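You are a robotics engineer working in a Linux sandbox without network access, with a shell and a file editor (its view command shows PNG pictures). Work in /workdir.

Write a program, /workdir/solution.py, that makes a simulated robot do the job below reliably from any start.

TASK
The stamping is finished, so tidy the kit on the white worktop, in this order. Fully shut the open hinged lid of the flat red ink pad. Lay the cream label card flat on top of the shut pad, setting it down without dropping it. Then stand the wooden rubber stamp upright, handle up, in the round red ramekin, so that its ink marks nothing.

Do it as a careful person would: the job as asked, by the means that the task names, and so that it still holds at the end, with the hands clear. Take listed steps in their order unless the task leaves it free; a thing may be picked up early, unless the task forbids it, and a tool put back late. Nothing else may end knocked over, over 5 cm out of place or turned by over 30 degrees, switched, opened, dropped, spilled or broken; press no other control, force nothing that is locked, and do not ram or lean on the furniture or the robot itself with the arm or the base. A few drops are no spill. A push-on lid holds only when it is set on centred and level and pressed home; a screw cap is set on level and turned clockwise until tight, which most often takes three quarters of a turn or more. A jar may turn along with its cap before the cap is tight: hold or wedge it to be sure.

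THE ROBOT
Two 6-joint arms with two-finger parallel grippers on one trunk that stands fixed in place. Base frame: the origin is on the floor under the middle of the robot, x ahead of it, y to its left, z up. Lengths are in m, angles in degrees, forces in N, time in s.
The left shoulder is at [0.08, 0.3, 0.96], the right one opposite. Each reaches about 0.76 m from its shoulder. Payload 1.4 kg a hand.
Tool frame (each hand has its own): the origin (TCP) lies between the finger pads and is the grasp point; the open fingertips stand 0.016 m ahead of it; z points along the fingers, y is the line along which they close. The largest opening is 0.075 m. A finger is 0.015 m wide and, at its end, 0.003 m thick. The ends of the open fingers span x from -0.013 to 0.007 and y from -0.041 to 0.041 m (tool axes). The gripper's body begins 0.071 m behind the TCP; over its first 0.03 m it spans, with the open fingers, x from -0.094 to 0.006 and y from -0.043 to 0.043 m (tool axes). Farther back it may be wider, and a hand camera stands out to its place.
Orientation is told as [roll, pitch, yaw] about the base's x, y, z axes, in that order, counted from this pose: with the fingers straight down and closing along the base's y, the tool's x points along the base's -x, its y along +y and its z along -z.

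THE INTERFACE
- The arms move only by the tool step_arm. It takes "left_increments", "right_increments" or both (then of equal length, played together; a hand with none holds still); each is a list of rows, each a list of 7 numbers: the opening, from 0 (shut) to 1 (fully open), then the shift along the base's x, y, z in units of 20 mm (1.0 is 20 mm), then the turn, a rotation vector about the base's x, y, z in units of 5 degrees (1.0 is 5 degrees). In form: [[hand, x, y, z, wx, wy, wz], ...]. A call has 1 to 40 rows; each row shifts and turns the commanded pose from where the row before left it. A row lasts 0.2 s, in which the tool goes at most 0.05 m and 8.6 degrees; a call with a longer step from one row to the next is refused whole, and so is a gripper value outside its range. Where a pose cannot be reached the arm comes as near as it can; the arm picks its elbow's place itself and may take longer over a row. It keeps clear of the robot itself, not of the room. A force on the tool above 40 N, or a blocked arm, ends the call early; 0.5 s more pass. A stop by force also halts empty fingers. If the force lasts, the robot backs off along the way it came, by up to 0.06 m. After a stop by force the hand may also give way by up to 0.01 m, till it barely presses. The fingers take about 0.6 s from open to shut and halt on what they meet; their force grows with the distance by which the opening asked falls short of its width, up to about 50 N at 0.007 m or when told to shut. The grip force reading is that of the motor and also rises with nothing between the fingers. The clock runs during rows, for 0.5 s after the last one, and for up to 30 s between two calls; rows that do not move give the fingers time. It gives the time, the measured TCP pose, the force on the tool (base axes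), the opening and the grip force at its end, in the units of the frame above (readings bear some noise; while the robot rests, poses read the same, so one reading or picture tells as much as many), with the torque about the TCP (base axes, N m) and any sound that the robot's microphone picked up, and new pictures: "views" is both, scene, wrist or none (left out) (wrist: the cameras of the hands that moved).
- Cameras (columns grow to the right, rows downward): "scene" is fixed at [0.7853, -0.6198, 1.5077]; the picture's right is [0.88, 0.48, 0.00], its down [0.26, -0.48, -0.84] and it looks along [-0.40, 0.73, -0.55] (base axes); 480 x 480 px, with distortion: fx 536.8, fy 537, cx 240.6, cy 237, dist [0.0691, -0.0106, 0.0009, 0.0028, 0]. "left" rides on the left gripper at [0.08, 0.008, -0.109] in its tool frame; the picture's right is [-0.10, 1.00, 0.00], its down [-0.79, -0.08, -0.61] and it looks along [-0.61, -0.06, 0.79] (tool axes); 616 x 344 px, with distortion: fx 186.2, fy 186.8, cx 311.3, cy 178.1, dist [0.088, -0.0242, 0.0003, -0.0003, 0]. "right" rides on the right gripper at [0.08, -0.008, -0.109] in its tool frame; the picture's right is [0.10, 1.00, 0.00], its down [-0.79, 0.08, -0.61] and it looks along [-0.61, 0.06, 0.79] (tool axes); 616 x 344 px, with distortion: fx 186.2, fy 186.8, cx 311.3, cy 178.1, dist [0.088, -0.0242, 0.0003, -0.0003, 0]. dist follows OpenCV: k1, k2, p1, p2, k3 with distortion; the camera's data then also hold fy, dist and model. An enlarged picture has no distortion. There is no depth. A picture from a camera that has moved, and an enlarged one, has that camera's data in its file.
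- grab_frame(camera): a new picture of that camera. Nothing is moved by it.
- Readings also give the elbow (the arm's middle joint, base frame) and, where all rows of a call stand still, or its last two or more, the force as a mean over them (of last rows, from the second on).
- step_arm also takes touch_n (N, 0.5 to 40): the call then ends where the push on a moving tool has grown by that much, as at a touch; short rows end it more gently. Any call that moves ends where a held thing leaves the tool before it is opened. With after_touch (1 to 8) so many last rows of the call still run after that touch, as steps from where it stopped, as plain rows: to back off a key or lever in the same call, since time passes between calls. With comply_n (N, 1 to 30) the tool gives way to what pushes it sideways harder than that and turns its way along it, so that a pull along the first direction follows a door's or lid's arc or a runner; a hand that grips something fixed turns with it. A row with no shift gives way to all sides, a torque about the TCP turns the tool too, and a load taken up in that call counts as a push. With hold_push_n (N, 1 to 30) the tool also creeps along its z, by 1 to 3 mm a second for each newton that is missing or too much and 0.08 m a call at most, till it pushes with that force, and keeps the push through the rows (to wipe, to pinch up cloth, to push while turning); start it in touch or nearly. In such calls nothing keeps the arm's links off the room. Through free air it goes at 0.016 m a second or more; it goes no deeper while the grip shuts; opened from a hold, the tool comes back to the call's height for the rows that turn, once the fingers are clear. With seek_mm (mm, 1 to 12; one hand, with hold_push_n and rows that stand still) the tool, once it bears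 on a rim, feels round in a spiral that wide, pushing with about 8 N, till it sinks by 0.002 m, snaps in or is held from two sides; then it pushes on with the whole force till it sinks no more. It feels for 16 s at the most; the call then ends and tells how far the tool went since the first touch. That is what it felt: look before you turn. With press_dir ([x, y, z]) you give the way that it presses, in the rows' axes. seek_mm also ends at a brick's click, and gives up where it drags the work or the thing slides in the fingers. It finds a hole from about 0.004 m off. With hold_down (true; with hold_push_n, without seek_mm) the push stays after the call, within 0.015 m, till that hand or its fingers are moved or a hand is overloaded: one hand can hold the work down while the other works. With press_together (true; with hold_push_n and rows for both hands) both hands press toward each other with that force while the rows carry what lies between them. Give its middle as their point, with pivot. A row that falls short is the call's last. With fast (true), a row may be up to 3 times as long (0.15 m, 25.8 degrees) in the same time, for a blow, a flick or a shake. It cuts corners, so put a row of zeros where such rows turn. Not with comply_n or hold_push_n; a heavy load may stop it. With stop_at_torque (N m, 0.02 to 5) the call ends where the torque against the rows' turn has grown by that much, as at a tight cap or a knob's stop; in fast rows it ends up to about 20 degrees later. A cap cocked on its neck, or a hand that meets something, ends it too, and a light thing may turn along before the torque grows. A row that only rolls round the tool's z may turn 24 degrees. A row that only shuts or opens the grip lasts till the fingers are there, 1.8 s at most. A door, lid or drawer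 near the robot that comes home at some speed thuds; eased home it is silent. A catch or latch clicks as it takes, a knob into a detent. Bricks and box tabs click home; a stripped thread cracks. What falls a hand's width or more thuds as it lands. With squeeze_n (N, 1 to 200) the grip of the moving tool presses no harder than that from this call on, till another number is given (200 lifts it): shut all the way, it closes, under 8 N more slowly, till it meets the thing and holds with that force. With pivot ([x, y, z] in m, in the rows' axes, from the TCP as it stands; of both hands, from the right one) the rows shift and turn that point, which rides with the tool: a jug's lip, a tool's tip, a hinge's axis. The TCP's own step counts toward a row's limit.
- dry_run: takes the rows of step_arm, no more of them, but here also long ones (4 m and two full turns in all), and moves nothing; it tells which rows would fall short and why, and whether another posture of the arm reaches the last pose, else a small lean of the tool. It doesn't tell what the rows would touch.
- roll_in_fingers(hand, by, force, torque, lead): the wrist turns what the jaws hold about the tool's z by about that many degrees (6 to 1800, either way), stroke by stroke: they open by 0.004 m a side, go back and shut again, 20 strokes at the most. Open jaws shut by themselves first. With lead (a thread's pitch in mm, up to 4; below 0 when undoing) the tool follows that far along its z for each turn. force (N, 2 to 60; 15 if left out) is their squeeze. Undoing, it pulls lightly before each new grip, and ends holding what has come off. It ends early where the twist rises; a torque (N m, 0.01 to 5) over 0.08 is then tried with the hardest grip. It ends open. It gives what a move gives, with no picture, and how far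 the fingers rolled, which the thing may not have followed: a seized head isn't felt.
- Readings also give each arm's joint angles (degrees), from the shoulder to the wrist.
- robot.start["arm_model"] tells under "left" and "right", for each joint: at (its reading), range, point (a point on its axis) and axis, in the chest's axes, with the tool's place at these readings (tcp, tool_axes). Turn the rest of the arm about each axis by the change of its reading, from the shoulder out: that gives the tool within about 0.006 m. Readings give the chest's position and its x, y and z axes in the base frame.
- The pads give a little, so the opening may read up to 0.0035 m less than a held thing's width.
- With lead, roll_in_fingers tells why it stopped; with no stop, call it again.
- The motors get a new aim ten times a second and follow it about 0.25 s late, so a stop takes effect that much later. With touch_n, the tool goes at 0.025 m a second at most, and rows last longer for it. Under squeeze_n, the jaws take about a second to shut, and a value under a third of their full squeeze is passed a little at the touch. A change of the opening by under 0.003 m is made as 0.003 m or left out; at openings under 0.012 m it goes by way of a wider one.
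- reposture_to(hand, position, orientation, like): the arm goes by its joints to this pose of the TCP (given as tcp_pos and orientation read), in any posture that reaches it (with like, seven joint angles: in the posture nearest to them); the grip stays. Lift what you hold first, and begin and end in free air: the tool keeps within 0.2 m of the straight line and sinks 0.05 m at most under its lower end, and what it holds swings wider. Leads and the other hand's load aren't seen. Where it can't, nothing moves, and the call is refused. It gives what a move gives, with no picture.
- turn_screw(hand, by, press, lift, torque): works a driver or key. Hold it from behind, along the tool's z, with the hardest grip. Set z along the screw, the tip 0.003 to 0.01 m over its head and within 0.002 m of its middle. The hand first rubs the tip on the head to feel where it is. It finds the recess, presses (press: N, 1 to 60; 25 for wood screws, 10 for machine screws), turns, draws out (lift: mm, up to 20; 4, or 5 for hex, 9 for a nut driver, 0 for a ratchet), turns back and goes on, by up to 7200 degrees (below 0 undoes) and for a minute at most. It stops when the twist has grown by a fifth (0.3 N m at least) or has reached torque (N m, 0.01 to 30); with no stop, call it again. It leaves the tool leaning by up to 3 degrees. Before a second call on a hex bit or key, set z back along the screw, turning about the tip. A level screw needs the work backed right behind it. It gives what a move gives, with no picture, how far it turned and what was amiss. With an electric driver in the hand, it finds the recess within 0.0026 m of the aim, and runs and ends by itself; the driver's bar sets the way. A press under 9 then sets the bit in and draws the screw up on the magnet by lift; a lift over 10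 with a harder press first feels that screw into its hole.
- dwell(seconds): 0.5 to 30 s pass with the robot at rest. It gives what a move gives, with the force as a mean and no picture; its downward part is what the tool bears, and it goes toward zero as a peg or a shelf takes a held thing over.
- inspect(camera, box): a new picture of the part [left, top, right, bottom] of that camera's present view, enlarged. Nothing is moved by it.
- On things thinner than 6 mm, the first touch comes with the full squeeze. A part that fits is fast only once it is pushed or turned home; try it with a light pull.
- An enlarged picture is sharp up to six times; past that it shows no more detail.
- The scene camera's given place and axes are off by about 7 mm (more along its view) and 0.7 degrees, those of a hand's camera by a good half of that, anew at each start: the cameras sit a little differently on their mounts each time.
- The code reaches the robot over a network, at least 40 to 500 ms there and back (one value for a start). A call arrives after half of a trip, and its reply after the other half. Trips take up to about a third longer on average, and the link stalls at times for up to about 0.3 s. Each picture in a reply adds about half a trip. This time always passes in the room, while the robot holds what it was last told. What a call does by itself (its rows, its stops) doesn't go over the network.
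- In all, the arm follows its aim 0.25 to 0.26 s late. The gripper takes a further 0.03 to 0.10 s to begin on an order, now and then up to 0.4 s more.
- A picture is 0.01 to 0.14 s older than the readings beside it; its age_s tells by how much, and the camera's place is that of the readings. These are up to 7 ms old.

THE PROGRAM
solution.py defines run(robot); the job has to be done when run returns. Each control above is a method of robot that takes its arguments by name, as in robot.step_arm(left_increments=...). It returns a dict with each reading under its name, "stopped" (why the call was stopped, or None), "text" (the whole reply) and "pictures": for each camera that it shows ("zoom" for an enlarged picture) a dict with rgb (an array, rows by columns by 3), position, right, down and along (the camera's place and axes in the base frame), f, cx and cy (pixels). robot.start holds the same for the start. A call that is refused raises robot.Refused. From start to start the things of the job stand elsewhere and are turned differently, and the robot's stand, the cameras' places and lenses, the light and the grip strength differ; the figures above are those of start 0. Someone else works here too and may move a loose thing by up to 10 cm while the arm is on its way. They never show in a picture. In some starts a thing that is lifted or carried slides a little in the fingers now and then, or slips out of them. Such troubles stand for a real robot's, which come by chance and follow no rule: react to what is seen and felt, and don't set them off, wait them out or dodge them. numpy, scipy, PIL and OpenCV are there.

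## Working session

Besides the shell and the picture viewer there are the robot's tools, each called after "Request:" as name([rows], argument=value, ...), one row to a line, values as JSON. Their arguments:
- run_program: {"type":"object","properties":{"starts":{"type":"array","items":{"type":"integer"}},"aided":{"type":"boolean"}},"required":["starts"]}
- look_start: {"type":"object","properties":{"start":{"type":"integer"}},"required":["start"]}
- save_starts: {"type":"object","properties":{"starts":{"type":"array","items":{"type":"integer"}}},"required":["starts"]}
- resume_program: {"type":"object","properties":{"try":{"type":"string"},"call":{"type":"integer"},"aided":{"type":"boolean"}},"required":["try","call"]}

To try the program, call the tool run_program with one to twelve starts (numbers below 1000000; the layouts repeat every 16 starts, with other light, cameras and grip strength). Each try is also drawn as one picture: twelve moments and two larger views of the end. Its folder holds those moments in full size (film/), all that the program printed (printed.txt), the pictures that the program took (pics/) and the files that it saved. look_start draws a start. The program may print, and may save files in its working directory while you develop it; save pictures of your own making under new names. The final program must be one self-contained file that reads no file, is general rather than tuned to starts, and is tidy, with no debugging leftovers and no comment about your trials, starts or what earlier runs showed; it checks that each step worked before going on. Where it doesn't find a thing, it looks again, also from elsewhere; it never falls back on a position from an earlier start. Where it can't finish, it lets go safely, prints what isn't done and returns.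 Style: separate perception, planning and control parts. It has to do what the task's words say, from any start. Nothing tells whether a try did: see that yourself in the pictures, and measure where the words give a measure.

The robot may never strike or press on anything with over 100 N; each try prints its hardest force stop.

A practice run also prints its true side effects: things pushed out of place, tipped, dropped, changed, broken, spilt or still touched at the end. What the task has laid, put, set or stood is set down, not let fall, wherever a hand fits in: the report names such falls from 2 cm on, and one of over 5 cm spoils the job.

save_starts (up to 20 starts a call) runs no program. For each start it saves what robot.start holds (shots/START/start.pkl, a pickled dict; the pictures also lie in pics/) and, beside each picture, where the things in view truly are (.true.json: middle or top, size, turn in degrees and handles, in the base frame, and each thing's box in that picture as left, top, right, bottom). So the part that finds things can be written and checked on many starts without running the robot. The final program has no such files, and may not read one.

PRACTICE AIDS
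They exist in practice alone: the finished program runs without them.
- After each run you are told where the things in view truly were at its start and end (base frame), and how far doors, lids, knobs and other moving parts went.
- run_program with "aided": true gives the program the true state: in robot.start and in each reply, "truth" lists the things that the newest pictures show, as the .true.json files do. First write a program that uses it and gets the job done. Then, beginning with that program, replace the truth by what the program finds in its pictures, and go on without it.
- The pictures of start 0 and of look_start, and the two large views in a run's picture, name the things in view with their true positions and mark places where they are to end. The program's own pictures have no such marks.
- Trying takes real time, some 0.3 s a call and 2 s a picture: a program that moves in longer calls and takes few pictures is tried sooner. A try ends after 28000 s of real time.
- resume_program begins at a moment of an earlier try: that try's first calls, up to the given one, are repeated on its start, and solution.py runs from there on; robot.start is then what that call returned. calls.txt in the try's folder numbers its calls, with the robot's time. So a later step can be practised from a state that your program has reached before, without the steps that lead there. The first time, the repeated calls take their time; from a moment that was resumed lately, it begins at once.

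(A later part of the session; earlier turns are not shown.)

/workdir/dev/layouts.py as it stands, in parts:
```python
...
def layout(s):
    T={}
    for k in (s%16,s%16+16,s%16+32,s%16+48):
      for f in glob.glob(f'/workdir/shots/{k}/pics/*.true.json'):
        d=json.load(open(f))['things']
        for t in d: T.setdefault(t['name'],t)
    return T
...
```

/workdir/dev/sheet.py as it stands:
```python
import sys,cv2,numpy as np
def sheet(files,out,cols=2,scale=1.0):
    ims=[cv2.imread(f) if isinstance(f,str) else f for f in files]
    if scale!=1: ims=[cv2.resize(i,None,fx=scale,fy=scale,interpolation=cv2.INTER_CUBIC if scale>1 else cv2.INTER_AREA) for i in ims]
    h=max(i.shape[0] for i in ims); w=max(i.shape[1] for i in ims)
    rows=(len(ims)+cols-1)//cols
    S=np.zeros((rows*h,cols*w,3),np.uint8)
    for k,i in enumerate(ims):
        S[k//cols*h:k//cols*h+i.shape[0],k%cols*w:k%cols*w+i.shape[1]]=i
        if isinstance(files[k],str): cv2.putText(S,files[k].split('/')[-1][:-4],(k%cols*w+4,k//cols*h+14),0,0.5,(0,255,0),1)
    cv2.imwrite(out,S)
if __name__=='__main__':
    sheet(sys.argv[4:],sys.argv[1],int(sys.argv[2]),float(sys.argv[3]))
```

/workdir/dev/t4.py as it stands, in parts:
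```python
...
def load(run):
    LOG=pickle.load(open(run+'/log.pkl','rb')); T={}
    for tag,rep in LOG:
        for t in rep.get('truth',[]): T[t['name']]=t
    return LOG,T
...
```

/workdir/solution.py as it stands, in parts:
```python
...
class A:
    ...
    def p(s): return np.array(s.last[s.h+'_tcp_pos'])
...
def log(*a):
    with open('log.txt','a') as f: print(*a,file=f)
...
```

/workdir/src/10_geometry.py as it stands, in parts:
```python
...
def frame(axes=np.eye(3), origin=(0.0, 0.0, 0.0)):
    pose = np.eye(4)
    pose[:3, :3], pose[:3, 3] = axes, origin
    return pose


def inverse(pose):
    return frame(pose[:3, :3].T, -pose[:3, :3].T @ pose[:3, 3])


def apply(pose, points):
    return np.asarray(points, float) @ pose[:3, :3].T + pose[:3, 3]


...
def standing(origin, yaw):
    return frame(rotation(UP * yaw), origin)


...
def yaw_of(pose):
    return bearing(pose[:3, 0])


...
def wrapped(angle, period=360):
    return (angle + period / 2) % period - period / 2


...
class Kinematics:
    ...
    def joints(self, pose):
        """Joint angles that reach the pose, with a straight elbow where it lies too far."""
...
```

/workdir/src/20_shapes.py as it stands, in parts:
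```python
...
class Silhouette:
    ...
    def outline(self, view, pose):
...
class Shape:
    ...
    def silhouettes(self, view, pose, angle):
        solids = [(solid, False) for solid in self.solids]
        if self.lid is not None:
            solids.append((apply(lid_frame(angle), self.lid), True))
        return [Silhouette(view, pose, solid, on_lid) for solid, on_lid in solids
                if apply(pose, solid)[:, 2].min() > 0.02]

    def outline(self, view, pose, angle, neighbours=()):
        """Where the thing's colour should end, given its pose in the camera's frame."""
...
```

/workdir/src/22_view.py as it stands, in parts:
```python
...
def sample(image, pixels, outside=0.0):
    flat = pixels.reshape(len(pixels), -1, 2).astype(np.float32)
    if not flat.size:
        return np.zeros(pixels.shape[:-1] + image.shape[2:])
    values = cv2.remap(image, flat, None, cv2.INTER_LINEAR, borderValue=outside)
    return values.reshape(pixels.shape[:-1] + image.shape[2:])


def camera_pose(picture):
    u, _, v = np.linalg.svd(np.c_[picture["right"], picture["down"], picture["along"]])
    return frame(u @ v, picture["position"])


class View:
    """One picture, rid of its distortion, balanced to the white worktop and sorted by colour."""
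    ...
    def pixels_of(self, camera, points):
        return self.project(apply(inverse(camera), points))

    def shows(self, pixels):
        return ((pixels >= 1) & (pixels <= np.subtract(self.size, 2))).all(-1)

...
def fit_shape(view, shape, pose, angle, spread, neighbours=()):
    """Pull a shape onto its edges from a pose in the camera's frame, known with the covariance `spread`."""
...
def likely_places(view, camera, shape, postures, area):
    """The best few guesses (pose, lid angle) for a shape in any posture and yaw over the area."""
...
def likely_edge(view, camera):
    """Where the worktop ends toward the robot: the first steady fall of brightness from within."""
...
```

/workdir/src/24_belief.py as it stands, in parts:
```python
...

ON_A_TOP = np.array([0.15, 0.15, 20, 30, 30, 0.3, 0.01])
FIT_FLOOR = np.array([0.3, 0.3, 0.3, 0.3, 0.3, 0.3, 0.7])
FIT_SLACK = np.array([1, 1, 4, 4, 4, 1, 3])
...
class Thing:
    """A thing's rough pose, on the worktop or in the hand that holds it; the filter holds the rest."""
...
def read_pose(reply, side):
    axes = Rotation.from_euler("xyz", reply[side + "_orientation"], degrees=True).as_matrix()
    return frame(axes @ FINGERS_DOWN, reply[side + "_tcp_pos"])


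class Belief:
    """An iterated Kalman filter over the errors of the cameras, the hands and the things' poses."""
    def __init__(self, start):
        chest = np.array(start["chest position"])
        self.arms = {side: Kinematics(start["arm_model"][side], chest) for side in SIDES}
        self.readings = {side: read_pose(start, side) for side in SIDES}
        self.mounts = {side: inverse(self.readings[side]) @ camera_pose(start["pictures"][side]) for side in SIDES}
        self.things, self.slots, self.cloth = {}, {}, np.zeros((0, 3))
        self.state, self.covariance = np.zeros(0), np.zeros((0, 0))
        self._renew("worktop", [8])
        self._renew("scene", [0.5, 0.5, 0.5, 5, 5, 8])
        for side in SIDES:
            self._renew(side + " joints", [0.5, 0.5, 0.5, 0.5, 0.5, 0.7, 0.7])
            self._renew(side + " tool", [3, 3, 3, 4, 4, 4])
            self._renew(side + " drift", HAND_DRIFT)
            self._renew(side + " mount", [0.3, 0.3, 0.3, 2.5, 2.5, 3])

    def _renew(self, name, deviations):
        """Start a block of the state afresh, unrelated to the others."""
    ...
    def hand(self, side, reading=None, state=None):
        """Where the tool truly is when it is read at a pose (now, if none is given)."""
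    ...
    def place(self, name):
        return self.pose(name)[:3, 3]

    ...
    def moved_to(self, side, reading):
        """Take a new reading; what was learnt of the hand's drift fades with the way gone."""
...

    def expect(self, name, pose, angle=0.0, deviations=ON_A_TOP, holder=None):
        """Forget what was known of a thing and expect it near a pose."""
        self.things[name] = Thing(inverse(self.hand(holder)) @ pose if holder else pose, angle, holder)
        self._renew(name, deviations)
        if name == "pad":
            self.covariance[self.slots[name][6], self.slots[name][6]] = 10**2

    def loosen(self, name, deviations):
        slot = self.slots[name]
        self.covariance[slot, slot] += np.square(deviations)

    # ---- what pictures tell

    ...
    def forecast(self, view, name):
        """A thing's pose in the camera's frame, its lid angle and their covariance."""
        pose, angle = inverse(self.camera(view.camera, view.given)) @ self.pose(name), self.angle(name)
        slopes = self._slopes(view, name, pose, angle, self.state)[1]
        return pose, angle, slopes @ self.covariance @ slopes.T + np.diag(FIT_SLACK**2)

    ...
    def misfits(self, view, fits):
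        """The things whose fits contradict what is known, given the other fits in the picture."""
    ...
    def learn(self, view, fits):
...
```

```bash
cd /workdir/src
python3 - <<'E'
s=open('24_belief.py').read()
s=s.replace('''ON_A_TOP = np.array([0.15, 0.15, 20, 30, 30, 0.3, 0.01])
''','''AT_REST = np.array([0.15, 0.15, 20, 30, 30, 0.3, 10])
IN_HAND = np.array([5, 5, 5, 4, 4, 4, 10])
''')
s=s.replace('''    def expect(self, name, pose, angle=0.0, deviations=ON_A_TOP, holder=None):
        """Forget what was known of a thing and expect it near a pose."""
        self.things[name] = Thing(inverse(self.hand(holder)) @ pose if holder else pose, angle, holder)
        self._renew(name, deviations)
        if name == "pad":
            self.covariance[self.slots[name][6], self.slots[name][6]] = 10**2
''','''    def expect(self, name, pose, angle=0.0, holder=None):
        """Forget what was known of a thing and expect it near a pose."""
        self.things[name] = Thing(inverse(self.hand(holder)) @ pose if holder else pose, angle, holder)
        self._renew(name, IN_HAND if holder else AT_REST)

    def unsettle(self, name):
        """A thing has been touched: it is no longer known to be just where it was."""
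        holder, pose = self.things[name].holder, self.pose(name)
        self.expect(name, pose, self.angle(name), holder)
''')
s=s.replace('''    def loosen(self, name, deviations):
        slot = self.slots[name]
        self.covariance[slot, slot] += np.square(deviations)

''','')
open('24_belief.py','w').write(s)
E
cat > 26_eyes.py <<'E'
# ======================================================================================
# Perception: looking
# ======================================================================================

class Eyes:
    """Takes pictures, finds the things in them and keeps the belief up to date."""

    def __init__(self, robot):
        self.robot, self.belief = robot, Belief(robot.start)
        self.cameras = {name: robot.start["pictures"][name] for name in ("scene", *SIDES)}
        self.fingers_seen, self.moved = set(), set()

    def look(self, camera, sought=()):
        """Study a whole picture; returns the names of the things seen."""
        self.cameras[camera] = self.robot.grab_frame(camera=camera)["pictures"][camera]
        return self.study(View(camera, self.cameras[camera]), sought)

    def zoom(self, camera, place, sought=(), half_width=0.14):
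        """Study an enlarged picture of the surroundings of a place, if the camera has it in view."""
        lens = self.cameras[camera]
        given = camera_pose(lens) if camera == "scene" else self.belief.readings[camera] @ self.belief.mounts[camera]
        x, y, depth = apply(inverse(self.belief.camera(camera, given)), place)
        size = np.array(lens["rgb"].shape[1::-1])
        pixel = np.array([x, y]) / max(depth, 1e-3) * lens["f"] + (lens["cx"], lens["cy"])
        if depth < 0.05 or (pixel < 0).any() or (pixel > size).any():
            return set()
        window = size * min(1, 2 * half_width * lens["f"] / depth / size.min())
        corner = np.clip(pixel - window / 2, 0, size - window)
        picture = self.robot.inspect(camera=camera, box=[int(v) for v in (*corner, *(corner + window))])
        return self.study(View(camera, picture["pictures"]["zoom"]), sought)

    def study(self, view, sought=()):
        """Follow the known things in a view and search it for the sought ones that are not where they were."""
        belief, fits, guesses = self.belief, {}, {}
        names = list(THINGS)
        if belief.camera(view.camera, view.given)[0, 3] > (belief.place("edge")[0] if "edge" in belief.things else 0.40):
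            names.append("edge")
        for name in names:
            fit = self._fit(view, name, name) if name in belief.things else None
            if name in sought and not (fit and fit.agreement > 0.85 and fit.coverage > 0.5):
                found, guess = self._search(view, name)
                if found and not (fit and fit.coverage * fit.agreement > found.coverage * found.agreement - 0.1):
                    fit, guesses[name] = found, guess
            if fit and fit.agreement > 0.7 and fit.coverage > 0.3:
                fits[name] = fit
        self._measure_fingers(view)
        known = {name: fit for name, fit in fits.items() if name in belief.things}
        odd = belief.misfits(view, known)
        belief.learn(view, {name: fit for name, fit in known.items() if name not in odd})
        fresh = {name: fit for name, fit in fits.items() if name not in known or name in odd and fit.coverage > 0.5}
        for name in fresh:
            if name in guesses:
                belief.expect(name, *guesses[name])
            else:
                belief.unsettle(name)
        belief.learn(view, fresh)
        self.moved |= set(fresh) & set(known)
        self._map_cloth(view)
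        return set(fits) - (set(odd) - set(fresh))

    def _fit(self, view, name, slot):
        """Fit a thing's shape, starting from where the belief has it under the slot's name."""
        camera, shape = self.belief.camera(view.camera, view.given), SHAPES[name]
        neighbours = [part for other in THINGS
                      if other != name and other in self.belief.things and SHAPES[other].colour == shape.colour
                      for part in SHAPES[other].silhouettes(view, inverse(camera) @ self.belief.pose(other),
                                                            self.belief.angle(other))]
        return fit_shape(view, shape, *self.belief.forecast(view, slot), neighbours)

    def _search(self, view, name):
        """The best convincing fit anywhere that the thing can be, and the guess that led to it."""
        belief, best = self.belief, (None, None)
        camera = belief.camera(view.camera, view.given)
        if name == "edge":
            guesses = likely_edge(view, camera)
        else:
            postures = [(np.eye(4), angle) for angle in ((92, 2) if name == "pad" else (0,))]
            guesses = likely_places(view, camera, SHAPES[name], postures, self._area(name))
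        for pose, angle in guesses:
            if name in belief.things and name != "edge" and angle < 45:
                turn = yaw_of(belief.pose(name)) - yaw_of(pose)
                pose = pose @ standing((0, 0, 0), turn - wrapped(turn, min(SHAPES[name].period, 180)))
            belief.expect("guess", pose, angle)
            fit = self._fit(view, name, "guess")
            if (fit and fit.agreement > 0.78 and fit.coverage > 0.5 and not belief.misfits(view, {"guess": fit})
                    and (not best[0] or fit.coverage > best[0].coverage)):
                best = (fit, (pose, angle))
        return best

    def _area(self, name):
        """The places where a thing may stand, each at the height of what is there to stand on."""
        belief, area = self.belief, SEARCH_AREA.copy()
        if name in belief.things:
            area = area[np.linalg.norm(area[:, :2] - belief.place(name)[:2], axis=1) < 0.18]
        if name == "card" and "pad" in belief.things and belief.angle("pad") < 45:
            area[(abs(apply(inverse(belief.pose("pad")), area)[:, :2]) < PAD_HALF).all(1), 2] = PAD_HEIGHT
        if name == "stamp" and "ramekin" in belief.things:
            area[np.linalg.norm(area - belief.place("ramekin"), axis=1) < 0.03, 2] = RAMEKIN_FLOOR
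        return area

    def _measure_fingers(self, view):
        """Find the open fingertips once in each hand's picture: they tell how its camera is mounted."""
        side = view.camera
        if side in SIDES and side not in self.fingers_seen:
            self.belief.expect_fingers(side)
            fit = self._fit(view, "fingers", "fingers")
            if fit and fit.coverage > 0.85 and not self.belief.misfits(view, {"fingers": fit}):
                self.belief.learn(view, {"fingers": fit})
                self.fingers_seen.add(side)

    def _map_cloth(self, view):
        camera = self.belief.camera(view.camera, view.given)
        pink = sample(cv2.erode(view.colours["pink"], np.ones((3, 3))), view.pixels_of(camera, SEARCH_AREA))
        self.belief.pink_votes += pink > 0.7


E
python3 - <<'E'
s=open('24_belief.py').read()
s=s.replace('''        self.things, self.slots, self.cloth = {}, {}, np.zeros((0, 3))
''','''        self.things, self.slots, self.pink_votes = {}, {}, np.zeros(len(SEARCH_AREA))
''')
s=s.replace('''    def unsettle(self''','''    def expect_fingers(self, side):
        self.things["fingers"] = Thing(np.eye(4), holder=side)
        self._renew("fingers", np.full(7, 0.2))

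    def unsettle(self''')
open('24_belief.py','w').write(s)
E
cd ..; cat > dev/build.sh <<'E'
#!/bin/bash
# build.sh [extra files...]  -> solution.py
cd /workdir; cat src/*.py "$@" > solution.py; cat src/*.py > dev/prog.py; python3 -c "import ast;ast.parse(open('/workdir/solution.py').read())"
E
chmod +x dev/build.sh
cat > dev/vis.py <<'E'
import sys,pickle,time,json; sys.path.insert(0,'/workdir/dev')
import numpy as np, cv2
from prog import *
import prog
from sheet import sheet
from layouts import layout
NAMES={'pad':'ink pad','ramekin':'ramekin','stamp':'rubber stamp','card':'label card'}
def draw(eyes,view,scale=1,names=None,seen=()):
    b=eyes.belief; im=view.rgb[...,::-1].copy(); im=cv2.resize(im,None,fx=scale,fy=scale,interpolation=cv2.INTER_CUBIC)
    cam=b.camera(view.camera,view.given)
    for n in names or (*THINGS,'edge'):
        if n in b.things:
            l=SHAPES[n].outline(view,inverse(cam)@b.pose(n),b.angle(n))
            for u in (l.pixels[view.shows(l.pixels)]+.5)*scale-.5: cv2.circle(im,(int(u[0]*16),int(u[1]*16)),10,(0,200,0) if n in seen else (255,0,0),-1,cv2.LINE_AA,4)
    return im
_u=View._undistorted
def _und(self,p):
    r=_u(self,p); self.rgb=r[0].clip(0,255).astype(np.uint8); return r
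View._undistorted=_und
def errors(b,T):
    o=''
    for n in THINGS:
        if n in b.things and NAMES[n] in T:
            t=T[NAMES[n]]; p=b.pose(n); e=(p[:2,3]-t['centre'][:2])*1000
            o+=f" {n[:3]}({e[0]:5.1f},{e[1]:5.1f}"+(f",{wrapped(yaw_of(p)-t['yaw'],SHAPES[n].period):4.1f}" if n!='ramekin' else '')+(f" a{b.angle(n):.1f}" if n=='pad' else '')+')'
    if 'edge' in b.things: o+=f" edge {b.place('edge')[0]*1000:.1f} {yaw_of(b.pose('edge')):.1f}"
    return o
class Fake:
    def __init__(s,start): s.start=start
E
cat > dev/r1.py <<'E'
from vis import *
for s in map(int,sys.argv[1:]):
    L=pickle.load(open(f'/workdir/runs/006_start{s}/log.pkl','rb')); T=layout(s)
    eyes=Eyes(Fake(L[0][1])); b=eyes.belief; ims=[]
    for i,(tag,rep) in enumerate(L[1:],1):
        cam='scene' if tag.startswith('zoom') else tag; pic=rep['pictures']['zoom' if tag.startswith('zoom') else tag]
        if cam!='scene': b.moved_to(cam,read_pose(rep,cam))
        t=time.time(); v=View(cam,pic); eyes.moved=set(); seen=eyes.study(v,(*THINGS,'edge') if not tag.startswith('zoom') else ())
        print(i,cam[:2],''.join(n[0] if n in seen else '-' for n in (*THINGS,'edge')),eyes.moved or '',errors(b,T),f'{time.time()-t:.1f}s')
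        cv2.imwrite(f'/workdir/pics/r{s}_{i:02d}.png',draw(eyes,v,seen=seen))
    for k in b.slots:
        if k.split()[0] in('left','right','scene','worktop'): print(k,b.state[b.slots[k]].round(1),np.sqrt(np.diag(b.covariance))[b.slots[k]].round(1))
    print(eyes.fingers_seen)
E
cat src/*.py > dev/prog.py; cd dev; python3 r1.py 6
```

```text
1 sc p-sce   pad(  6.1, -6.6, 0.4 a91.2) sta(  6.1, -7.5, 1.3) car(  7.7, -7.1,-0.6) edge 385.7 0.3 1.4s
2 sc p----   pad(  7.0, -7.8, 0.1 a90.8) sta(  6.2, -8.2, 1.3) car(  8.0, -9.5,-0.7) edge 385.1 0.3 0.1s
3 sc ---c-   pad(  6.9, -6.7, 0.1 a90.8) sta(  6.2, -7.4, 1.3) car(  7.7, -7.9,-0.4) edge 385.2 0.3 0.1s
4 sc --s--   pad(  7.0, -7.1, 0.1 a90.9) sta(  6.0, -7.3, 0.8) car(  7.6, -8.5,-0.4) edge 384.7 0.3 0.1s
5 sc -----   pad(  7.0, -7.1, 0.1 a90.9) sta(  6.0, -7.3, 0.8) car(  7.6, -8.5,-0.4) edge 384.7 0.3 0.1s
6 le prs-- {'stamp'}  pad(  6.4, -5.1, 0.0 a90.9) ram( 15.3,  0.4) sta( 23.5,  0.9,-1.2) car(  6.6, -6.5,-0.4) edge 383.5 0.3 0.7s
7 le prsc- {'stamp'}  pad(  4.2, -2.3, 0.2 a90.9) ram( 10.7,  0.2) sta( 23.0, -3.2, 0.6) car(  3.4, -4.7,-0.6) edge 379.7 0.1 1.1s
8 le prsc- {'stamp'}  pad(  6.1, -2.5, 0.3 a90.5) ram( 11.6,  1.2) sta( 21.1, -1.7, 0.0) car(  4.9, -5.4,-0.7) edge 380.8 0.1 0.4s
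9 le pr-c-   pad(  5.8, -2.8, 0.3 a90.6) ram(  9.2,  1.3) sta( 18.4, -1.6, 0.0) car(  4.4, -5.9,-0.8) edge 380.2 0.1 0.4s
10 le pr-c-   pad(  7.0, -2.8, 0.3 a90.6) ram(  9.8,  1.4) sta( 18.5, -1.7, 0.1) car(  5.4, -6.1,-0.8) edge 381.1 0.0 0.3s
11 le pr-c-   pad(  9.9, -2.9, 0.2 a90.3) ram( 12.4,  1.0) sta( 21.2, -1.7,-0.0) car(  8.3, -6.1,-0.9) edge 384.1 -0.0 0.4s
12 le p--c-   pad( 10.7, -1.7, 0.2 a90.4) ram( 13.1,  2.1) sta( 21.9, -0.8, 0.0) car(  9.0, -4.9,-1.0) edge 385.0 -0.0 0.2s
13 le p--ce   pad( 11.3, -1.8, 0.2 a90.5) ram( 13.6,  2.0) sta( 22.4, -1.1, 0.1) car(  9.7, -4.8,-1.0) edge 384.7 -0.1 0.3s
14 le p--c-   pad( 12.6, -1.2, 0.4 a90.4) ram( 14.5,  2.4) sta( 23.3, -1.0, 0.2) car( 11.4, -4.0,-0.9) edge 386.5 0.1 0.2s
15 le prsc- {'stamp'}  pad( 12.6, -1.2, 0.4 a90.4) ram( 14.5,  2.5) sta( 21.9,  0.5,-0.9) car( 11.4, -4.1,-0.8) edge 386.4 0.2 0.4s
16 le prs-- {'stamp'}  pad( 12.7, -2.1, 0.5 a90.4) ram( 14.2,  1.8) sta( 20.6,  1.7,-0.7) car( 11.7, -5.0,-0.7) edge 386.7 0.2 0.4s
17 le p-sc- {'stamp'}  pad( 13.2, -2.3, 0.5 a90.6) ram( 14.6,  1.7) sta( 15.5,  4.2,-2.1) car( 12.0, -5.3,-0.7) edge 387.0 0.2 0.3s
18 le p--c-   pad( 12.3, -0.1, 0.3 a91.0) ram( 13.9,  4.0) sta( 13.9,  5.8,-2.1) car( 10.9, -2.7,-0.8) edge 385.9 0.1 0.3s
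19 le pr-c-   pad( 12.5, -0.1, 0.3 a90.9) ram( 14.1,  4.0) sta( 14.0,  5.7,-2.1) car( 11.0, -2.9,-0.8) edge 386.0 0.1 0.5s
20 ri prsc-   pad( 11.6,  2.6, 0.3 a91.2) ram( 12.7,  6.8) sta( 12.2,  8.2,-2.5) car(  9.9,  0.2,-0.8) edge 385.0 0.1 1.2s
21 ri prsc-   pad( 11.0,  2.7, 0.2 a91.4) ram( 12.0,  6.9) sta( 11.8,  7.9,-3.1) car(  9.3,  0.2,-0.8) edge 384.4 0.1 0.3s
22 ri prsc-   pad(  9.9,  1.0,-0.1 a91.7) ram( 11.8,  5.1) sta( 11.3,  6.3,-3.5) car(  7.6, -1.2,-1.0) edge 382.9 -0.2 0.5s
23 ri prs--   pad(  9.5,  0.5,-0.2 a91.8) ram( 11.7,  4.6) sta( 11.3,  5.7,-3.6) car(  7.1, -1.7,-1.1) edge 382.4 -0.2 0.3s
24 ri prs--   pad(  7.7,  0.2,-0.5 a91.9) ram( 10.9,  4.1) sta( 10.0,  5.6,-3.4) car(  4.7, -1.7,-1.3) edge 380.3 -0.5 0.3s
25 ri prsce   pad(  5.8,  0.1,-0.7 a91.9) ram(  9.7,  3.8) sta(  8.2,  5.3,-2.9) car(  2.3, -1.5,-1.5) edge 378.0 -0.8 0.5s
26 ri prsc-   pad(  3.3, -1.8,-1.0 a92.0) ram(  7.9,  1.8) sta(  6.6,  4.2,-3.4) car( -0.8, -3.0,-1.7) edge 375.7 -1.0 0.5s
27 ri prsc-   pad(  2.7, -2.4,-1.1 a92.0) ram(  7.5,  1.1) sta(  6.3,  3.6,-3.9) car( -1.6, -3.5,-1.8) edge 375.2 -1.0 0.5s
28 ri prsc-   pad(  2.4, -2.5,-1.2 a92.1) ram(  7.3,  1.0) sta(  6.0,  3.6,-4.1) car( -1.9, -3.4,-1.8) edge 374.8 -1.1 0.5s
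29 ri prsc-   pad(  2.1, -2.5,-1.2 a92.2) ram(  7.2,  1.0) sta(  5.8,  3.5,-4.4) car( -2.3, -3.3,-1.8) edge 374.5 -1.1 0.4s
30 ri prsc-   pad(  2.1, -2.3,-1.2 a92.2) ram(  7.1,  1.0) sta(  5.7,  3.6,-4.6) car( -2.5, -3.1,-1.9) edge 374.4 -1.2 0.4s
31 ri pr---   pad(  1.8, -2.7,-1.2 a92.2) ram(  6.9,  0.6) sta(  5.5,  3.3,-4.6) car( -2.7, -3.4,-1.9) edge 374.2 -1.2 0.4s
32 ri prsc-   pad(  1.6, -2.4,-1.3 a92.2) ram(  6.8,  0.9) sta(  5.4,  3.5,-4.7) car( -3.0, -3.1,-1.9) edge 373.9 -1.2 0.5s
worktop [-4.2] [1.7]
scene [ -0.    0.9   1.3  -7.3  -0.1 -23.5] [0.2 0.2 0.2 3.4 3.  2.8]
left joints [-0.6 -0.6 -0.4 -1.2 -0.4  0.3  0.1] [0.2 0.4 0.4 0.3 0.3 0.4 0.5]
left tool [  0.   -0.3  -0.7   1.9   0.  -14. ] [0.4 0.4 0.4 1.2 1.1 1.8]
left drift [ 0.  -0.4 -0.3  0.2  0.5 -0.3] [0.2 0.3 0.2 1.3 1.3 1.1]
left mount [ 0.1  0.1  0.1  3.9 -1.1 -0.6] [0.3 0.3 0.3 0.8 0.9 0.8]
right joints [-1.7  0.2  0.7  2.6  1.3  0.3  0.2] [0.2 0.4 0.4 0.3 0.2 0.4 0.4]
right tool [ 0.1 -0.2  3.   1.6  1.9 -1.4] [0.3 0.4 0.4 1.1 1.  1.7]
right drift [-0.  -0.   0.2  0.9 -1.3 -0.8] [0.2 0.2 0.2 1.1 1.3 1.3]
right mount [ 0.2 -0.1  0.1 -1.6 -4.2 -3. ] [0.3 0.3 0.3 0.8 0.9 0.8]
{'right', 'left'}
```

```bash
cd /workdir; python3 - <<'E'
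import sys; sys.path.insert(0,'dev')
from layouts import layout
for s in range(16):
    T=layout(s); print(s,[(T[n]['size'],T[n]['foot_top_z']) for n in ['ink pad','label card','rubber stamp','ramekin']])
E
python3 dev/sheet.py pics/a.png 2 1 pics/r6_02.png pics/r6_05.png pics/r6_08.png pics/r6_16.png
```

```text
0 [([0.11, 0.075, 0.014], [0.91, 0.924]), ([0.085, 0.055, 0.001], [0.91, 0.911]), ([0.062, 0.032, 0.078], [0.91, 0.988]), ([0.09, 0.088, 0.046], [0.91, 0.956])]
1 [([0.11, 0.075, 0.014], [0.91, 0.924]), ([0.085, 0.055, 0.001], [0.91, 0.911]), ([0.062, 0.032, 0.078], [0.91, 0.988]), ([0.09, 0.088, 0.046], [0.91, 0.956])]
2 [([0.11, 0.075, 0.014], [0.91, 0.924]), ([0.085, 0.055, 0.001], [0.91, 0.911]), ([0.062, 0.032, 0.078], [0.91, 0.988]), ([0.09, 0.088, 0.046], [0.91, 0.956])]
3 [([0.11, 0.075, 0.014], [0.91, 0.924]), ([0.085, 0.055, 0.001], [0.91, 0.911]), ([0.062, 0.032, 0.078], [0.91, 0.988]), ([0.09, 0.088, 0.046], [0.91, 0.956])]
4 [([0.11, 0.075, 0.014], [0.91, 0.924]), ([0.085, 0.055, 0.001], [0.91, 0.911]), ([0.062, 0.032, 0.078], [0.91, 0.988]), ([0.09, 0.088, 0.046], [0.91, 0.956])]
5 [([0.11, 0.075, 0.014], [0.91, 0.924]), ([0.085, 0.055, 0.001], [0.91, 0.911]), ([0.062, 0.032, 0.078], [0.91, 0.988]), ([0.09, 0.088, 0.046], [0.91, 0.956])]
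6 [([0.11, 0.075, 0.014], [0.91, 0.924]), ([0.085, 0.055, 0.001], [0.91, 0.911]), ([0.062, 0.032, 0.078], [0.91, 0.988]), ([0.09, 0.088, 0.046], [0.91, 0.956])]
7 [([0.11, 0.075, 0.014], [0.91, 0.924]), ([0.085, 0.055, 0.001], [0.91, 0.911]), ([0.062, 0.032, 0.078], [0.91, 0.988]), ([0.09, 0.088, 0.046], [0.91, 0.956])]
8 [([0.11, 0.075, 0.014], [0.91, 0.924]), ([0.085, 0.055, 0.001], [0.91, 0.911]), ([0.062, 0.032, 0.078], [0.91, 0.988]), ([0.09, 0.088, 0.046], [0.91, 0.956])]
9 [([0.11, 0.075, 0.014], [0.91, 0.924]), ([0.085, 0.055, 0.001], [0.91, 0.911]), ([0.062, 0.032, 0.078], [0.91, 0.988]), ([0.09, 0.088, 0.046], [0.91, 0.956])]
10 [([0.11, 0.075, 0.014], [0.91, 0.924]), ([0.085, 0.055, 0.001], [0.91, 0.911]), ([0.062, 0.032, 0.078], [0.91, 0.988]), ([0.09, 0.088, 0.046], [0.91, 0.956])]
11 [([0.11, 0.075, 0.014], [0.91, 0.924]), ([0.085, 0.055, 0.001], [0.91, 0.911]), ([0.062, 0.032, 0.078], [0.91, 0.988]), ([0.09, 0.088, 0.046], [0.91, 0.956])]
12 [([0.11, 0.075, 0.014], [0.91, 0.924]), ([0.085, 0.055, 0.001], [0.91, 0.911]), ([0.062, 0.032, 0.078], [0.91, 0.988]), ([0.09, 0.088, 0.046], [0.91, 0.956])]
13 [([0.11, 0.075, 0.014], [0.91, 0.924]), ([0.085, 0.055, 0.001], [0.91, 0.911]), ([0.062, 0.032, 0.078], [0.91, 0.988]), ([0.09, 0.088, 0.046], [0.91, 0.956])]
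14 [([0.11, 0.075, 0.014], [0.91, 0.924]), ([0.085, 0.055, 0.001], [0.91, 0.911]), ([0.062, 0.032, 0.078], [0.91, 0.988]), ([0.09, 0.088, 0.046], [0.91, 0.956])]
15 [([0.11, 0.075, 0.014], [0.91, 0.924]), ([0.085, 0.055, 0.001], [0.91, 0.911]), ([0.062, 0.032, 0.078], [0.91, 0.988]), ([0.09, 0.088, 0.046], [0.91, 0.956])]
```

View /workdir/pics/a.png

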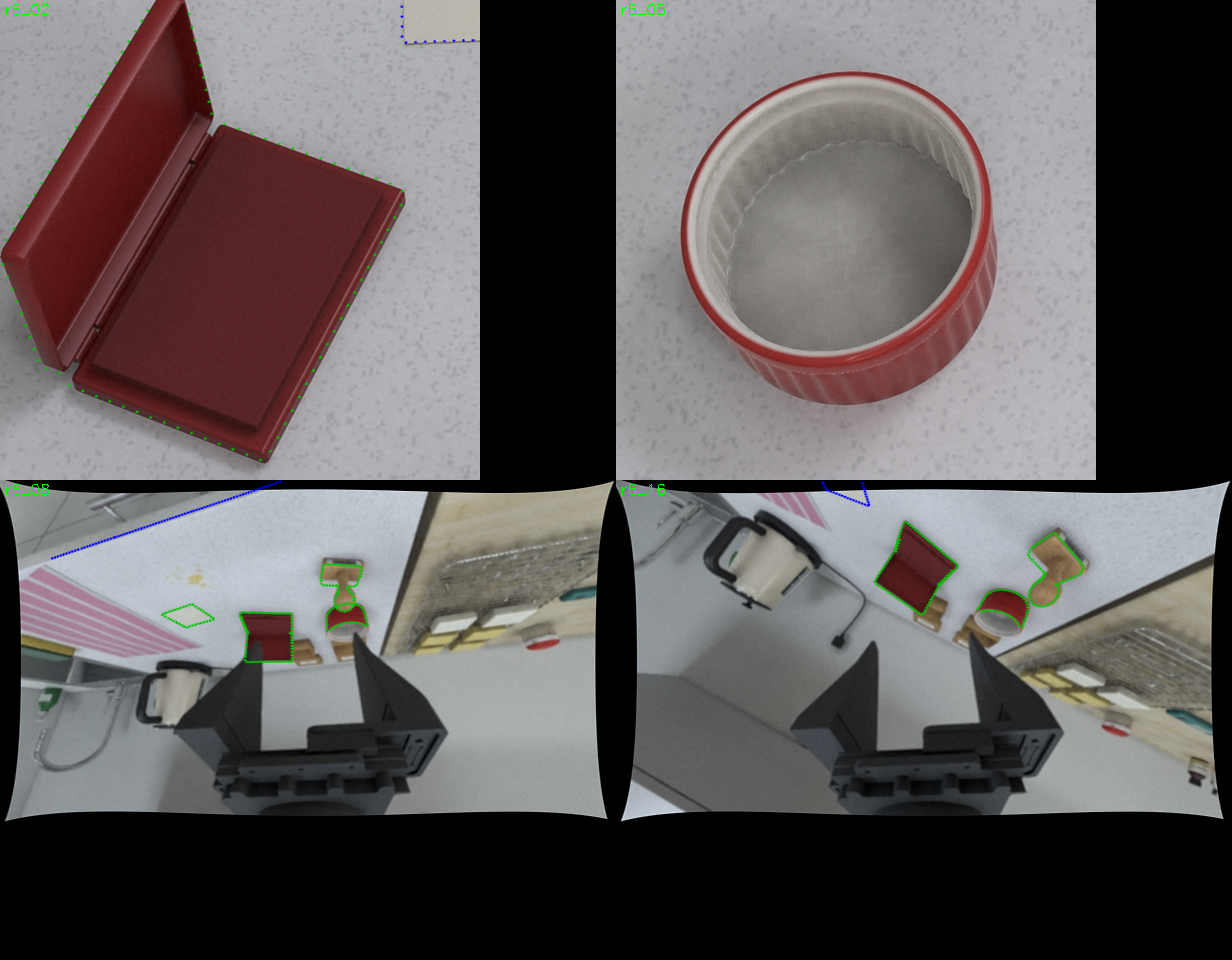

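```bash
cd /workdir; python3 - <<'E'
import pickle,cv2,numpy as np,sys
sys.path.insert(0,'dev'); from sheet import sheet
ims=[]
for s in (1,6,11,13):
    L=pickle.load(open(f'runs/006_start{s}/log.pkl','rb'))
    for t,r in L:
        if t=='zoom rubber stamp': ims.append(cv2.resize(r['pictures']['zoom']['rgb'][90:390,90:390,::-1],(330,330)))
L=pickle.load(open(f'runs/006_start6/log.pkl','rb'))
for i,b in ((8,(300,60,400,160)),(16,(380,30,490,140)),(7,(300,60,400,160)),(15,(330,30,450,150))):
    ims.append(cv2.resize(L[i][1]['pictures']['left']['rgb'][b[1]:b[3],b[0]:b[2],::-1],(330,330),interpolation=cv2.INTER_CUBIC))
sheet(ims,'pics/a.png',4)
E
```

```text
(no output)
```

View /workdir/pics/a.png

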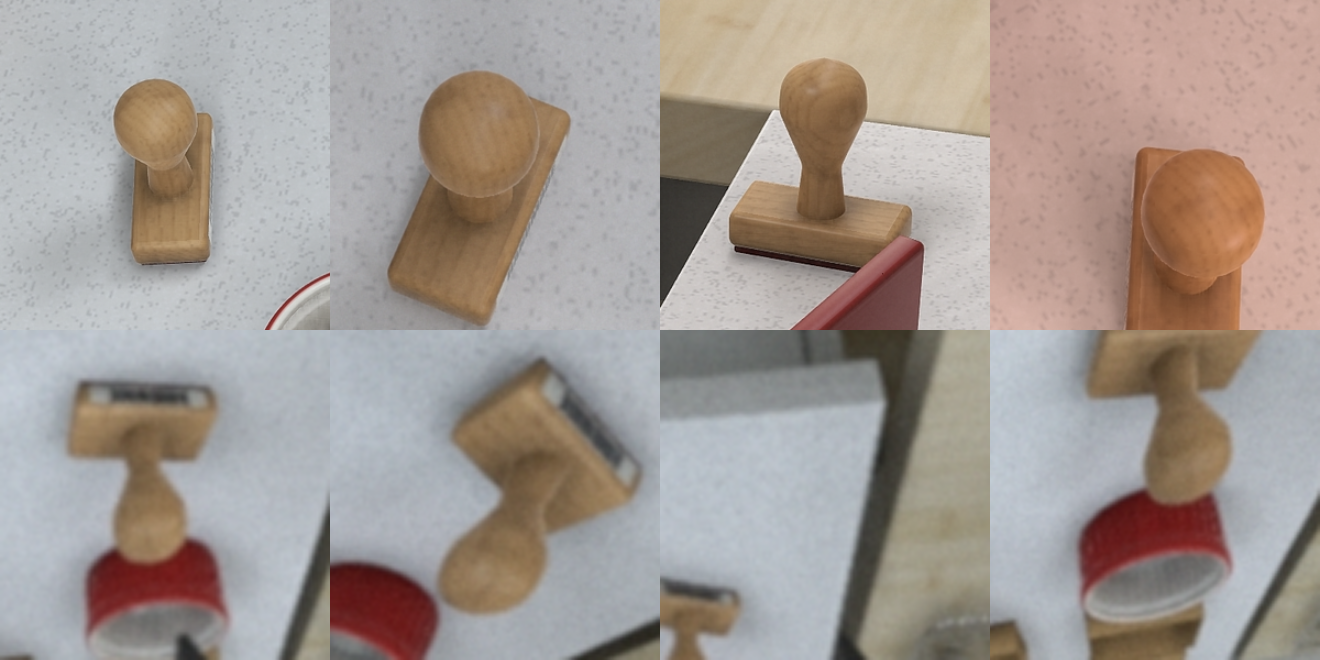

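```bash
cd /workdir; python3 - <<'E'
import sys,re,pickle; sys.path.insert(0,'dev')
from prog import *
np.set_printoptions(linewidth=200,suppress=True)
for run in ['runs/006_start6','runs/006_start11','runs/008_start17']:
    L=pickle.load(open(run+'/log.pkl','rb')); b=Belief(L[0][1]); prev={}
    print(run)
    for line in list(l for l in open(run+'/log.txt') if ' cmd ' in l)[:22]:
        side=line.split()[0]; v=[np.array(x.replace(',',' ').split(),float) for x in re.findall(r'\[([^\]]*)\]',line)]
        T=lambda p,o:frame(Rotation.from_euler('xyz',o,degrees=True).as_matrix()@FINGERS_DOWN,p)
        k=b.arms[side]; qc,q=k.joints(T(v[0],v[1])),k.joints(T(v[2],v[3]))
        assert np.allclose(k.pose(q),T(v[2],v[3]),atol=1e-3)
        d=qc-prev.get(side,qc); prev[side]=qc
        print(side[0],'dq',d.round(0),'lag',(qc-q).round(2),'mm',((v[0]-v[2])*1000).round(1))
print(k.low,k.high,k.foot,k.offset,k.lengths)
E
```

```text
runs/006_start6Traceback (most recent call last):
  File "<stdin>", line 7, in <module>
FileNotFoundError: [Errno 2] No such file or directory: 'runs/006_start6/log.txt'
```

```bash
cd /workdir; ls runs/*; python3 - <<'E'
import sys,re,pickle; sys.path.insert(0,'dev')
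from prog import *
np.set_printoptions(linewidth=200,suppress=True)
for run,f in [('runs/006_start6','printed.txt'),('runs/006_start11','printed.txt'),('runs/008_start17','log.txt')]:
    L=pickle.load(open(run+'/log.pkl','rb')); b=Belief(L[0][1]); prev={}
    print(run)
    for line in list(l for l in open(run+'/'+f) if ' cmd ' in l)[:20]:
        side=line.split()[0]; v=[np.array(x.replace(',',' ').split(),float) for x in re.findall(r'\[([^\]]*)\]',line)]
        T=lambda p,o:frame(Rotation.from_euler('xyz',o,degrees=True).as_matrix()@FINGERS_DOWN,p)
        k=b.arms[side]; qc,q=k.joints(T(v[0],v[1])),k.joints(T(v[2],v[3]))
        assert np.allclose(k.pose(q),T(v[2],v[3]),atol=1e-3)
        d=qc-prev.get(side,qc); prev[side]=qc
        print(side[0],'dq',d.round(0),'lag',(qc-q).round(2),'mm',((v[0]-v[2])*1000).round(1))
print(k.low,k.high,k.foot,k.offset,k.lengths)
E
```

```text
runs/002_start0:
calls.txt
film
film.png
log.pkl
pics
printed.txt
solution.py

runs/003_start0:
calls.txt
film
film.png
log.pkl
pics
printed.txt
solution.py

runs/006_start1:
calls.txt
film
film.png
log.pkl
pics
printed.txt
solution.py

runs/006_start11:
calls.txt
film
film.png
log.pkl
pics
printed.txt
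solution.py

runs/006_start13:
calls.txt
film
film.png
log.pkl
pics
printed.txt
solution.py

runs/006_start6:
calls.txt
film
film.png
log.pkl
pics
printed.txt
solution.py

runs/007_start1:
calls.txt
film
film.png
log.pkl
log.txt
pics
printed.txt
solution.py

runs/008_start17:
calls.txt
film
film.png
log.pkl
log.txt
pics
printed.txt
solution.py

runs/008_start3:
calls.txt
film
film.png
log.pkl
log.txt
pics
printed.txt
solution.py

runs/008_start33:
calls.txt
film
film.png
log.pkl
log.txt
pics
printed.txt
solution.py
runs/006_start6
l dq [0. 0. 0. 0. 0. 0.] lag [ 0.35 -0.57 -0.41  0.29  0.   -0.45] mm [-0.3  1.7  3.7]
r dq [0. 0. 0. 0. 0. 0.] lag [-0.09 -0.51 -0.56  0.16  0.01  0.09] mm [ 0.8 -0.4  3.9]
l dq [ 37. -25.   1. -17.   2.   2.] lag [ 0.29 -0.61 -0.   -0.61 -0.51 -0.1 ] mm [0.6 0.2 3.6]
r dq [-37. -24.  -0. -16.  -2.  -3.] lag [-0.41 -0.65  0.75 -0.41  0.4  -0.22] mm [-1.3  0.5 -1. ]
l dq [-53.  16. -18.  12.  -2.  -2.] lag [-0.46  0.14 -0.08  0.14 -0.17  0.05] mm [-0.7 -2.6 -0.4]
l dq [15.  2.  8. -1. -0. -0.] lag [ 0.48  0.22  0.33 -0.25 -0.3  -0.54] mm [ 0.7  1.7 -2.3]
l dq [ -8.   8.  -5. -13.  -1.  -2.] lag [-0.04  0.31 -0.74 -0.16 -0.35 -0.22] mm [ 3.  -1.5  2.6]
l dq [ -6.   3.   1. -14.   0.   1.] lag [-0.33  0.31  0.41 -0.22  0.09  0.1 ] mm [-0.1 -2.2 -4.2]
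l dq [ 6. -3. -1. 14. -0. -1.] lag [ 0.24 -1.18  0.42  0.07 -0.19  0.06] mm [-3.6  1.4  4.3]
l dq [-19.   2.   2.   2.   2.   3.] lag [-0.67 -0.18  0.62  0.16  0.47  0.61] mm [-3.8 -1.5 -2.5]
l dq [  1.  -1.   3. -21.  -0. -46.] lag [ 0.01 -0.78  0.57 -0.44 -0.02  0.01] mm [-1.5  0.7  2.7]
l dq [ -9.  -5.  13. -13.   3. -43.] lag [-0.28 -0.47  0.25 -0.18 -0.01 -0.18] mm [-1.9 -1.3  2.2]
l dq [-28.   8.  27. -55.  57.  15.] lag [-0.56  0.29  0.4  -0.02  0.38  0.05] mm [-3.  -1.5 -3.7]
l dq [ 46.  -2. -44.  80. -60.  72.] lag [ 0.21  0.22 -0.63  0.61 -0.43  0.24] mm [-0.3  0.   1.3]
l dq [ 10.  -2.   4. -10. -14.  31.] lag [ 0.07 -1.21  0.99 -0.74 -0.13  0.59] mm [-2.5  0.   3.6]
l dq [ -2.  -3.  11. -11.  -7.  40.] lag [-0.51 -1.16  1.12 -0.96 -0.06  0.7 ] mm [-3.7 -3.5  3. ]
l dq [-33. -15.  51. -69.  40.  22.] lag [-0.92 -0.09  0.5  -0.03  1.07  0.42] mm [-3.3 -1.6 -3. ]
l dq [ 25.   8. -70. 111. -20. -94.] lag [-0.75  0.52 -1.48  1.06  0.63  0.57] mm [-0.9 -2.   3.8]
l dq [ 53. -16.  18. -12.   2.   2.] lag [ 0.08 -0.3   0.49 -0.1  -0.29  0.02] mm [-0.6 -1.1 -1.5]
r dq [ 83.  16. -17.  12.   2.   2.] lag [ 0.3   0.67 -1.    0.63  0.15  0.26] mm [-0.4  1.9  1.3]
runs/006_start11
l dq [0. 0. 0. 0. 0. 0.] lag [-0.01 -0.6  -0.59  0.39 -0.   -0.09] mm [-0.1  0.   4.5]
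r dq [0. 0. 0. 0. 0. 0.] lag [ 0.15 -0.24 -0.42  0.06 -0.   -0.15] mm [1.  0.7 2.4]
l dq [ 37. -24.   0. -16.   2.   2.] lag [ 0.34 -0.28 -0.01 -0.61 -0.22  0.41] mm [0.9 1.3 2.4]
r dq [-38. -24.   0. -16.  -1.  -2.] lag [ 0.16 -0.04 -0.29 -0.47 -0.12 -0.33] mm [ 2.  -0.8  2.8]
l dq [-53.  16. -17.  12.  -1.  -2.] lag [-0.41  0.87 -1.17  0.7  -0.29 -0.16] mm [ 0.9 -3.   1.2]
l dq [15.  2.  8. -1. -0. -0.] lag [ 0.01  0.53 -0.07  0.04 -0.03  0.18] mm [ 1.1 -0.2 -1.9]
l dq [ -8.   8.  -5. -13.  -1.  -2.] lag [-0.18  1.01 -1.52  0.22 -0.27 -0.45] mm [ 4.8 -2.2  2.5]
l dq [ -6.   3.   1. -14.   0.   1.] lag [-0.18  0.46 -0.63 -0.03  0.22  0.14] mm [ 2.4 -1.4  1. ]
l dq [ 6. -3. -1. 14. -0. -1.] lag [ 0.04 -0.47 -0.94  0.71  0.06 -0.02] mm [-1.3  0.6  6.9]
l dq [-19.   2.   2.   2.   2.   3.] lag [-0.17  0.3  -0.32  0.42  0.06  0.16] mm [-0.7 -0.7 -0.4]
l dq [  1.  -1.   2. -21.  -0. -46.] lag [ 0.07 -0.78  0.54 -0.36 -0.22 -0.31] mm [-1.5  0.8  2.7]
l dq [ -9.  -5.  13. -13.   3. -43.] lag [-0.48 -0.61  0.49 -0.57  0.29 -0.21] mm [-2.1 -2.   2.8]
l dq [-28.   8.  27. -54.  57.  15.] lag [-0.53  0.77 -0.45  0.76  0.7   0.47] mm [-1.9 -2.7 -3.2]
l dq [ 46.  -2. -44.  80. -60.  72.] lag [ 0.05  0.19 -0.52  0.63 -0.33  0.53] mm [-1.  -0.8  0.8]
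l dq [ 10.  -2.   4. -10. -14.  31.] lag [ 0.08 -0.6   0.11 -0.25 -0.2   0.58] mm [-0.8 -0.3  4.2]
l dq [ -2.  -3.  11. -11.  -7.  40.] lag [-0.52 -1.02  0.77 -0.75 -0.04  0.84] mm [-3.1 -3.6  4. ]
l dq [-33. -15.  51. -69.  41.  22.] lag [-0.71  0.24  0.17  0.07  0.77  0.3 ] mm [-1.8 -2.  -3. ]
l dq [ 25.   8. -70. 111. -20. -94.] lag [-0.83 -0.12 -0.24  0.15  0.71  0.37] mm [-1.1 -1.9  1.5]
l dq [ 53. -16.  17. -12.   1.   2.] lag [-1.03  0.01  0.58 -0.57  0.62  1.1 ] mm [ 3.2 -1.8 -2.2]
r dq [ 83.  16. -17.  12.   2.   2.] lag [-0.31  0.97 -1.47  0.29  0.6   0.53] mm [2.9 2.8 2.9]
runs/008_start17
l dq [0. 0. 0. 0. 0. 0.] lag [-0.04 -0.46 -0.54  0.31 -0.   -0.06] mm [ 0.2 -0.1  3.8]
l dq [ -9. -20.   3. -23.  -4.  -4.] lag [-0.31 -0.31  0.31 -0.41 -0.02  0.04] mm [-0.1 -1.6  0.3]
l dq [-19.  46. -35. -16.   7.   7.] lag [-0.37  0.55 -0.18 -0.25  0.37 -0.02] mm [ 1.  -3.  -2.9]
l dq [  0.  -2.  19. -17.   0.   0.] lag [-0.13 -0.71  0.64 -0.62  0.16 -0.01] mm [-0.8 -0.4  3.3]
l dq [ 2.  5. -8.  3. -1. -1.] lag [ 0.22  0.73 -0.66  0.51 -0.36 -0.42] mm [ 1.4  0.8 -3.4]
l dq [ 1.  3. -5.  2. -0. -0.] lag [ 0.16  0.66 -0.39  0.22 -0.24 -0.31] mm [ 1.3  0.6 -4. ]
l dq [ 1.  3. -4.  1. -0. -0.] lag [ 0.17  0.86 -0.82  0.56 -0.25 -0.32] mm [ 1.6  0.6 -3.8]
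l dq [ 1.  3. -3.  1. -0. -0.] lag [ 0.22  0.82 -0.81  0.49 -0.34 -0.43] mm [ 1.8  0.8 -3.5]
l dq [ 0.  2. -3.  1. -0. -0.] lag [ 0.22  0.9  -0.83  0.52 -0.34 -0.43] mm [ 1.7  0.9 -4.4]
l dq [ 0.  2. -2.  0. -0. -0.] lag [ 0.24  0.79 -0.62  0.32 -0.36 -0.45] mm [ 1.7  1.2 -4.4]
l dq [ 1.  4. -2. -1. -0. -0.] lag [ 0.2   0.66 -0.43 -0.53 -0.35 -0.35] mm [ 3.5 -0.1 -2.4]
l dq [-0. -1.  3. -1.  0.  0.] lag [ 0.04 -0.61  0.7  -0.69 -0.17 -0.17] mm [0.1 0.  3. ]
l dq [ 0.  2.  1. -2. -0. -0.] lag [ 0.23  0.68  0.8  -0.68 -0.37 -0.38] mm [  0.1   1.7 -10.7]
l dq [ 0.  0.  1. -1.  0.  0.] lag [ 0.13  0.58  0.86 -0.44 -0.2  -0.31] mm [ -1.2   1.6 -10.7]
l dq [ 0.  0.  1. -1.  0.  0.] lag [ 0.11  0.66  1.42 -0.08 -0.18 -0.3 ] mm [ -4.4   2.8 -16.3]
l dq [ 0.  0.  1. -1.  0.  0.] lag [ 0.14  0.95  1.2   1.44 -0.19 -0.33] mm [ -8.6   4.9 -21.7]
l dq [ 0.  0.  1. -1.  0.  0.] lag [ 0.11  1.04  1.58  2.18 -0.16 -0.32] mm [-12.4   6.3 -27.2]
l dq [ 0.  0.  1. -1.  0.  0.] lag [ 0.1   1.22  1.68  3.2  -0.15 -0.32] mm [-16.1   7.8 -32.6]
l dq [ 0.  0.  1. -1.  0.  0.] lag [ 0.11  1.43  2.03  3.55 -0.18 -0.27] mm [-18.6   8.9 -38.2]
l dq [ 0.  0.  1. -1.  0.  0.] lag [ 0.1   1.77  1.88  4.25 -0.17 -0.27] mm [-20.6   9.7 -42.7]
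[-172.99603385  -87.97974025   12.          -74.23665327  -87.99795904 -118.01104784] [148.00396615 118.02025975 161.21663241 101.76334673  88.00204096 117.98895216] [0.0601 0.3    0.96  ] 0.020000249998437525 [0.26402479 0.25218495 0.07404686]
```

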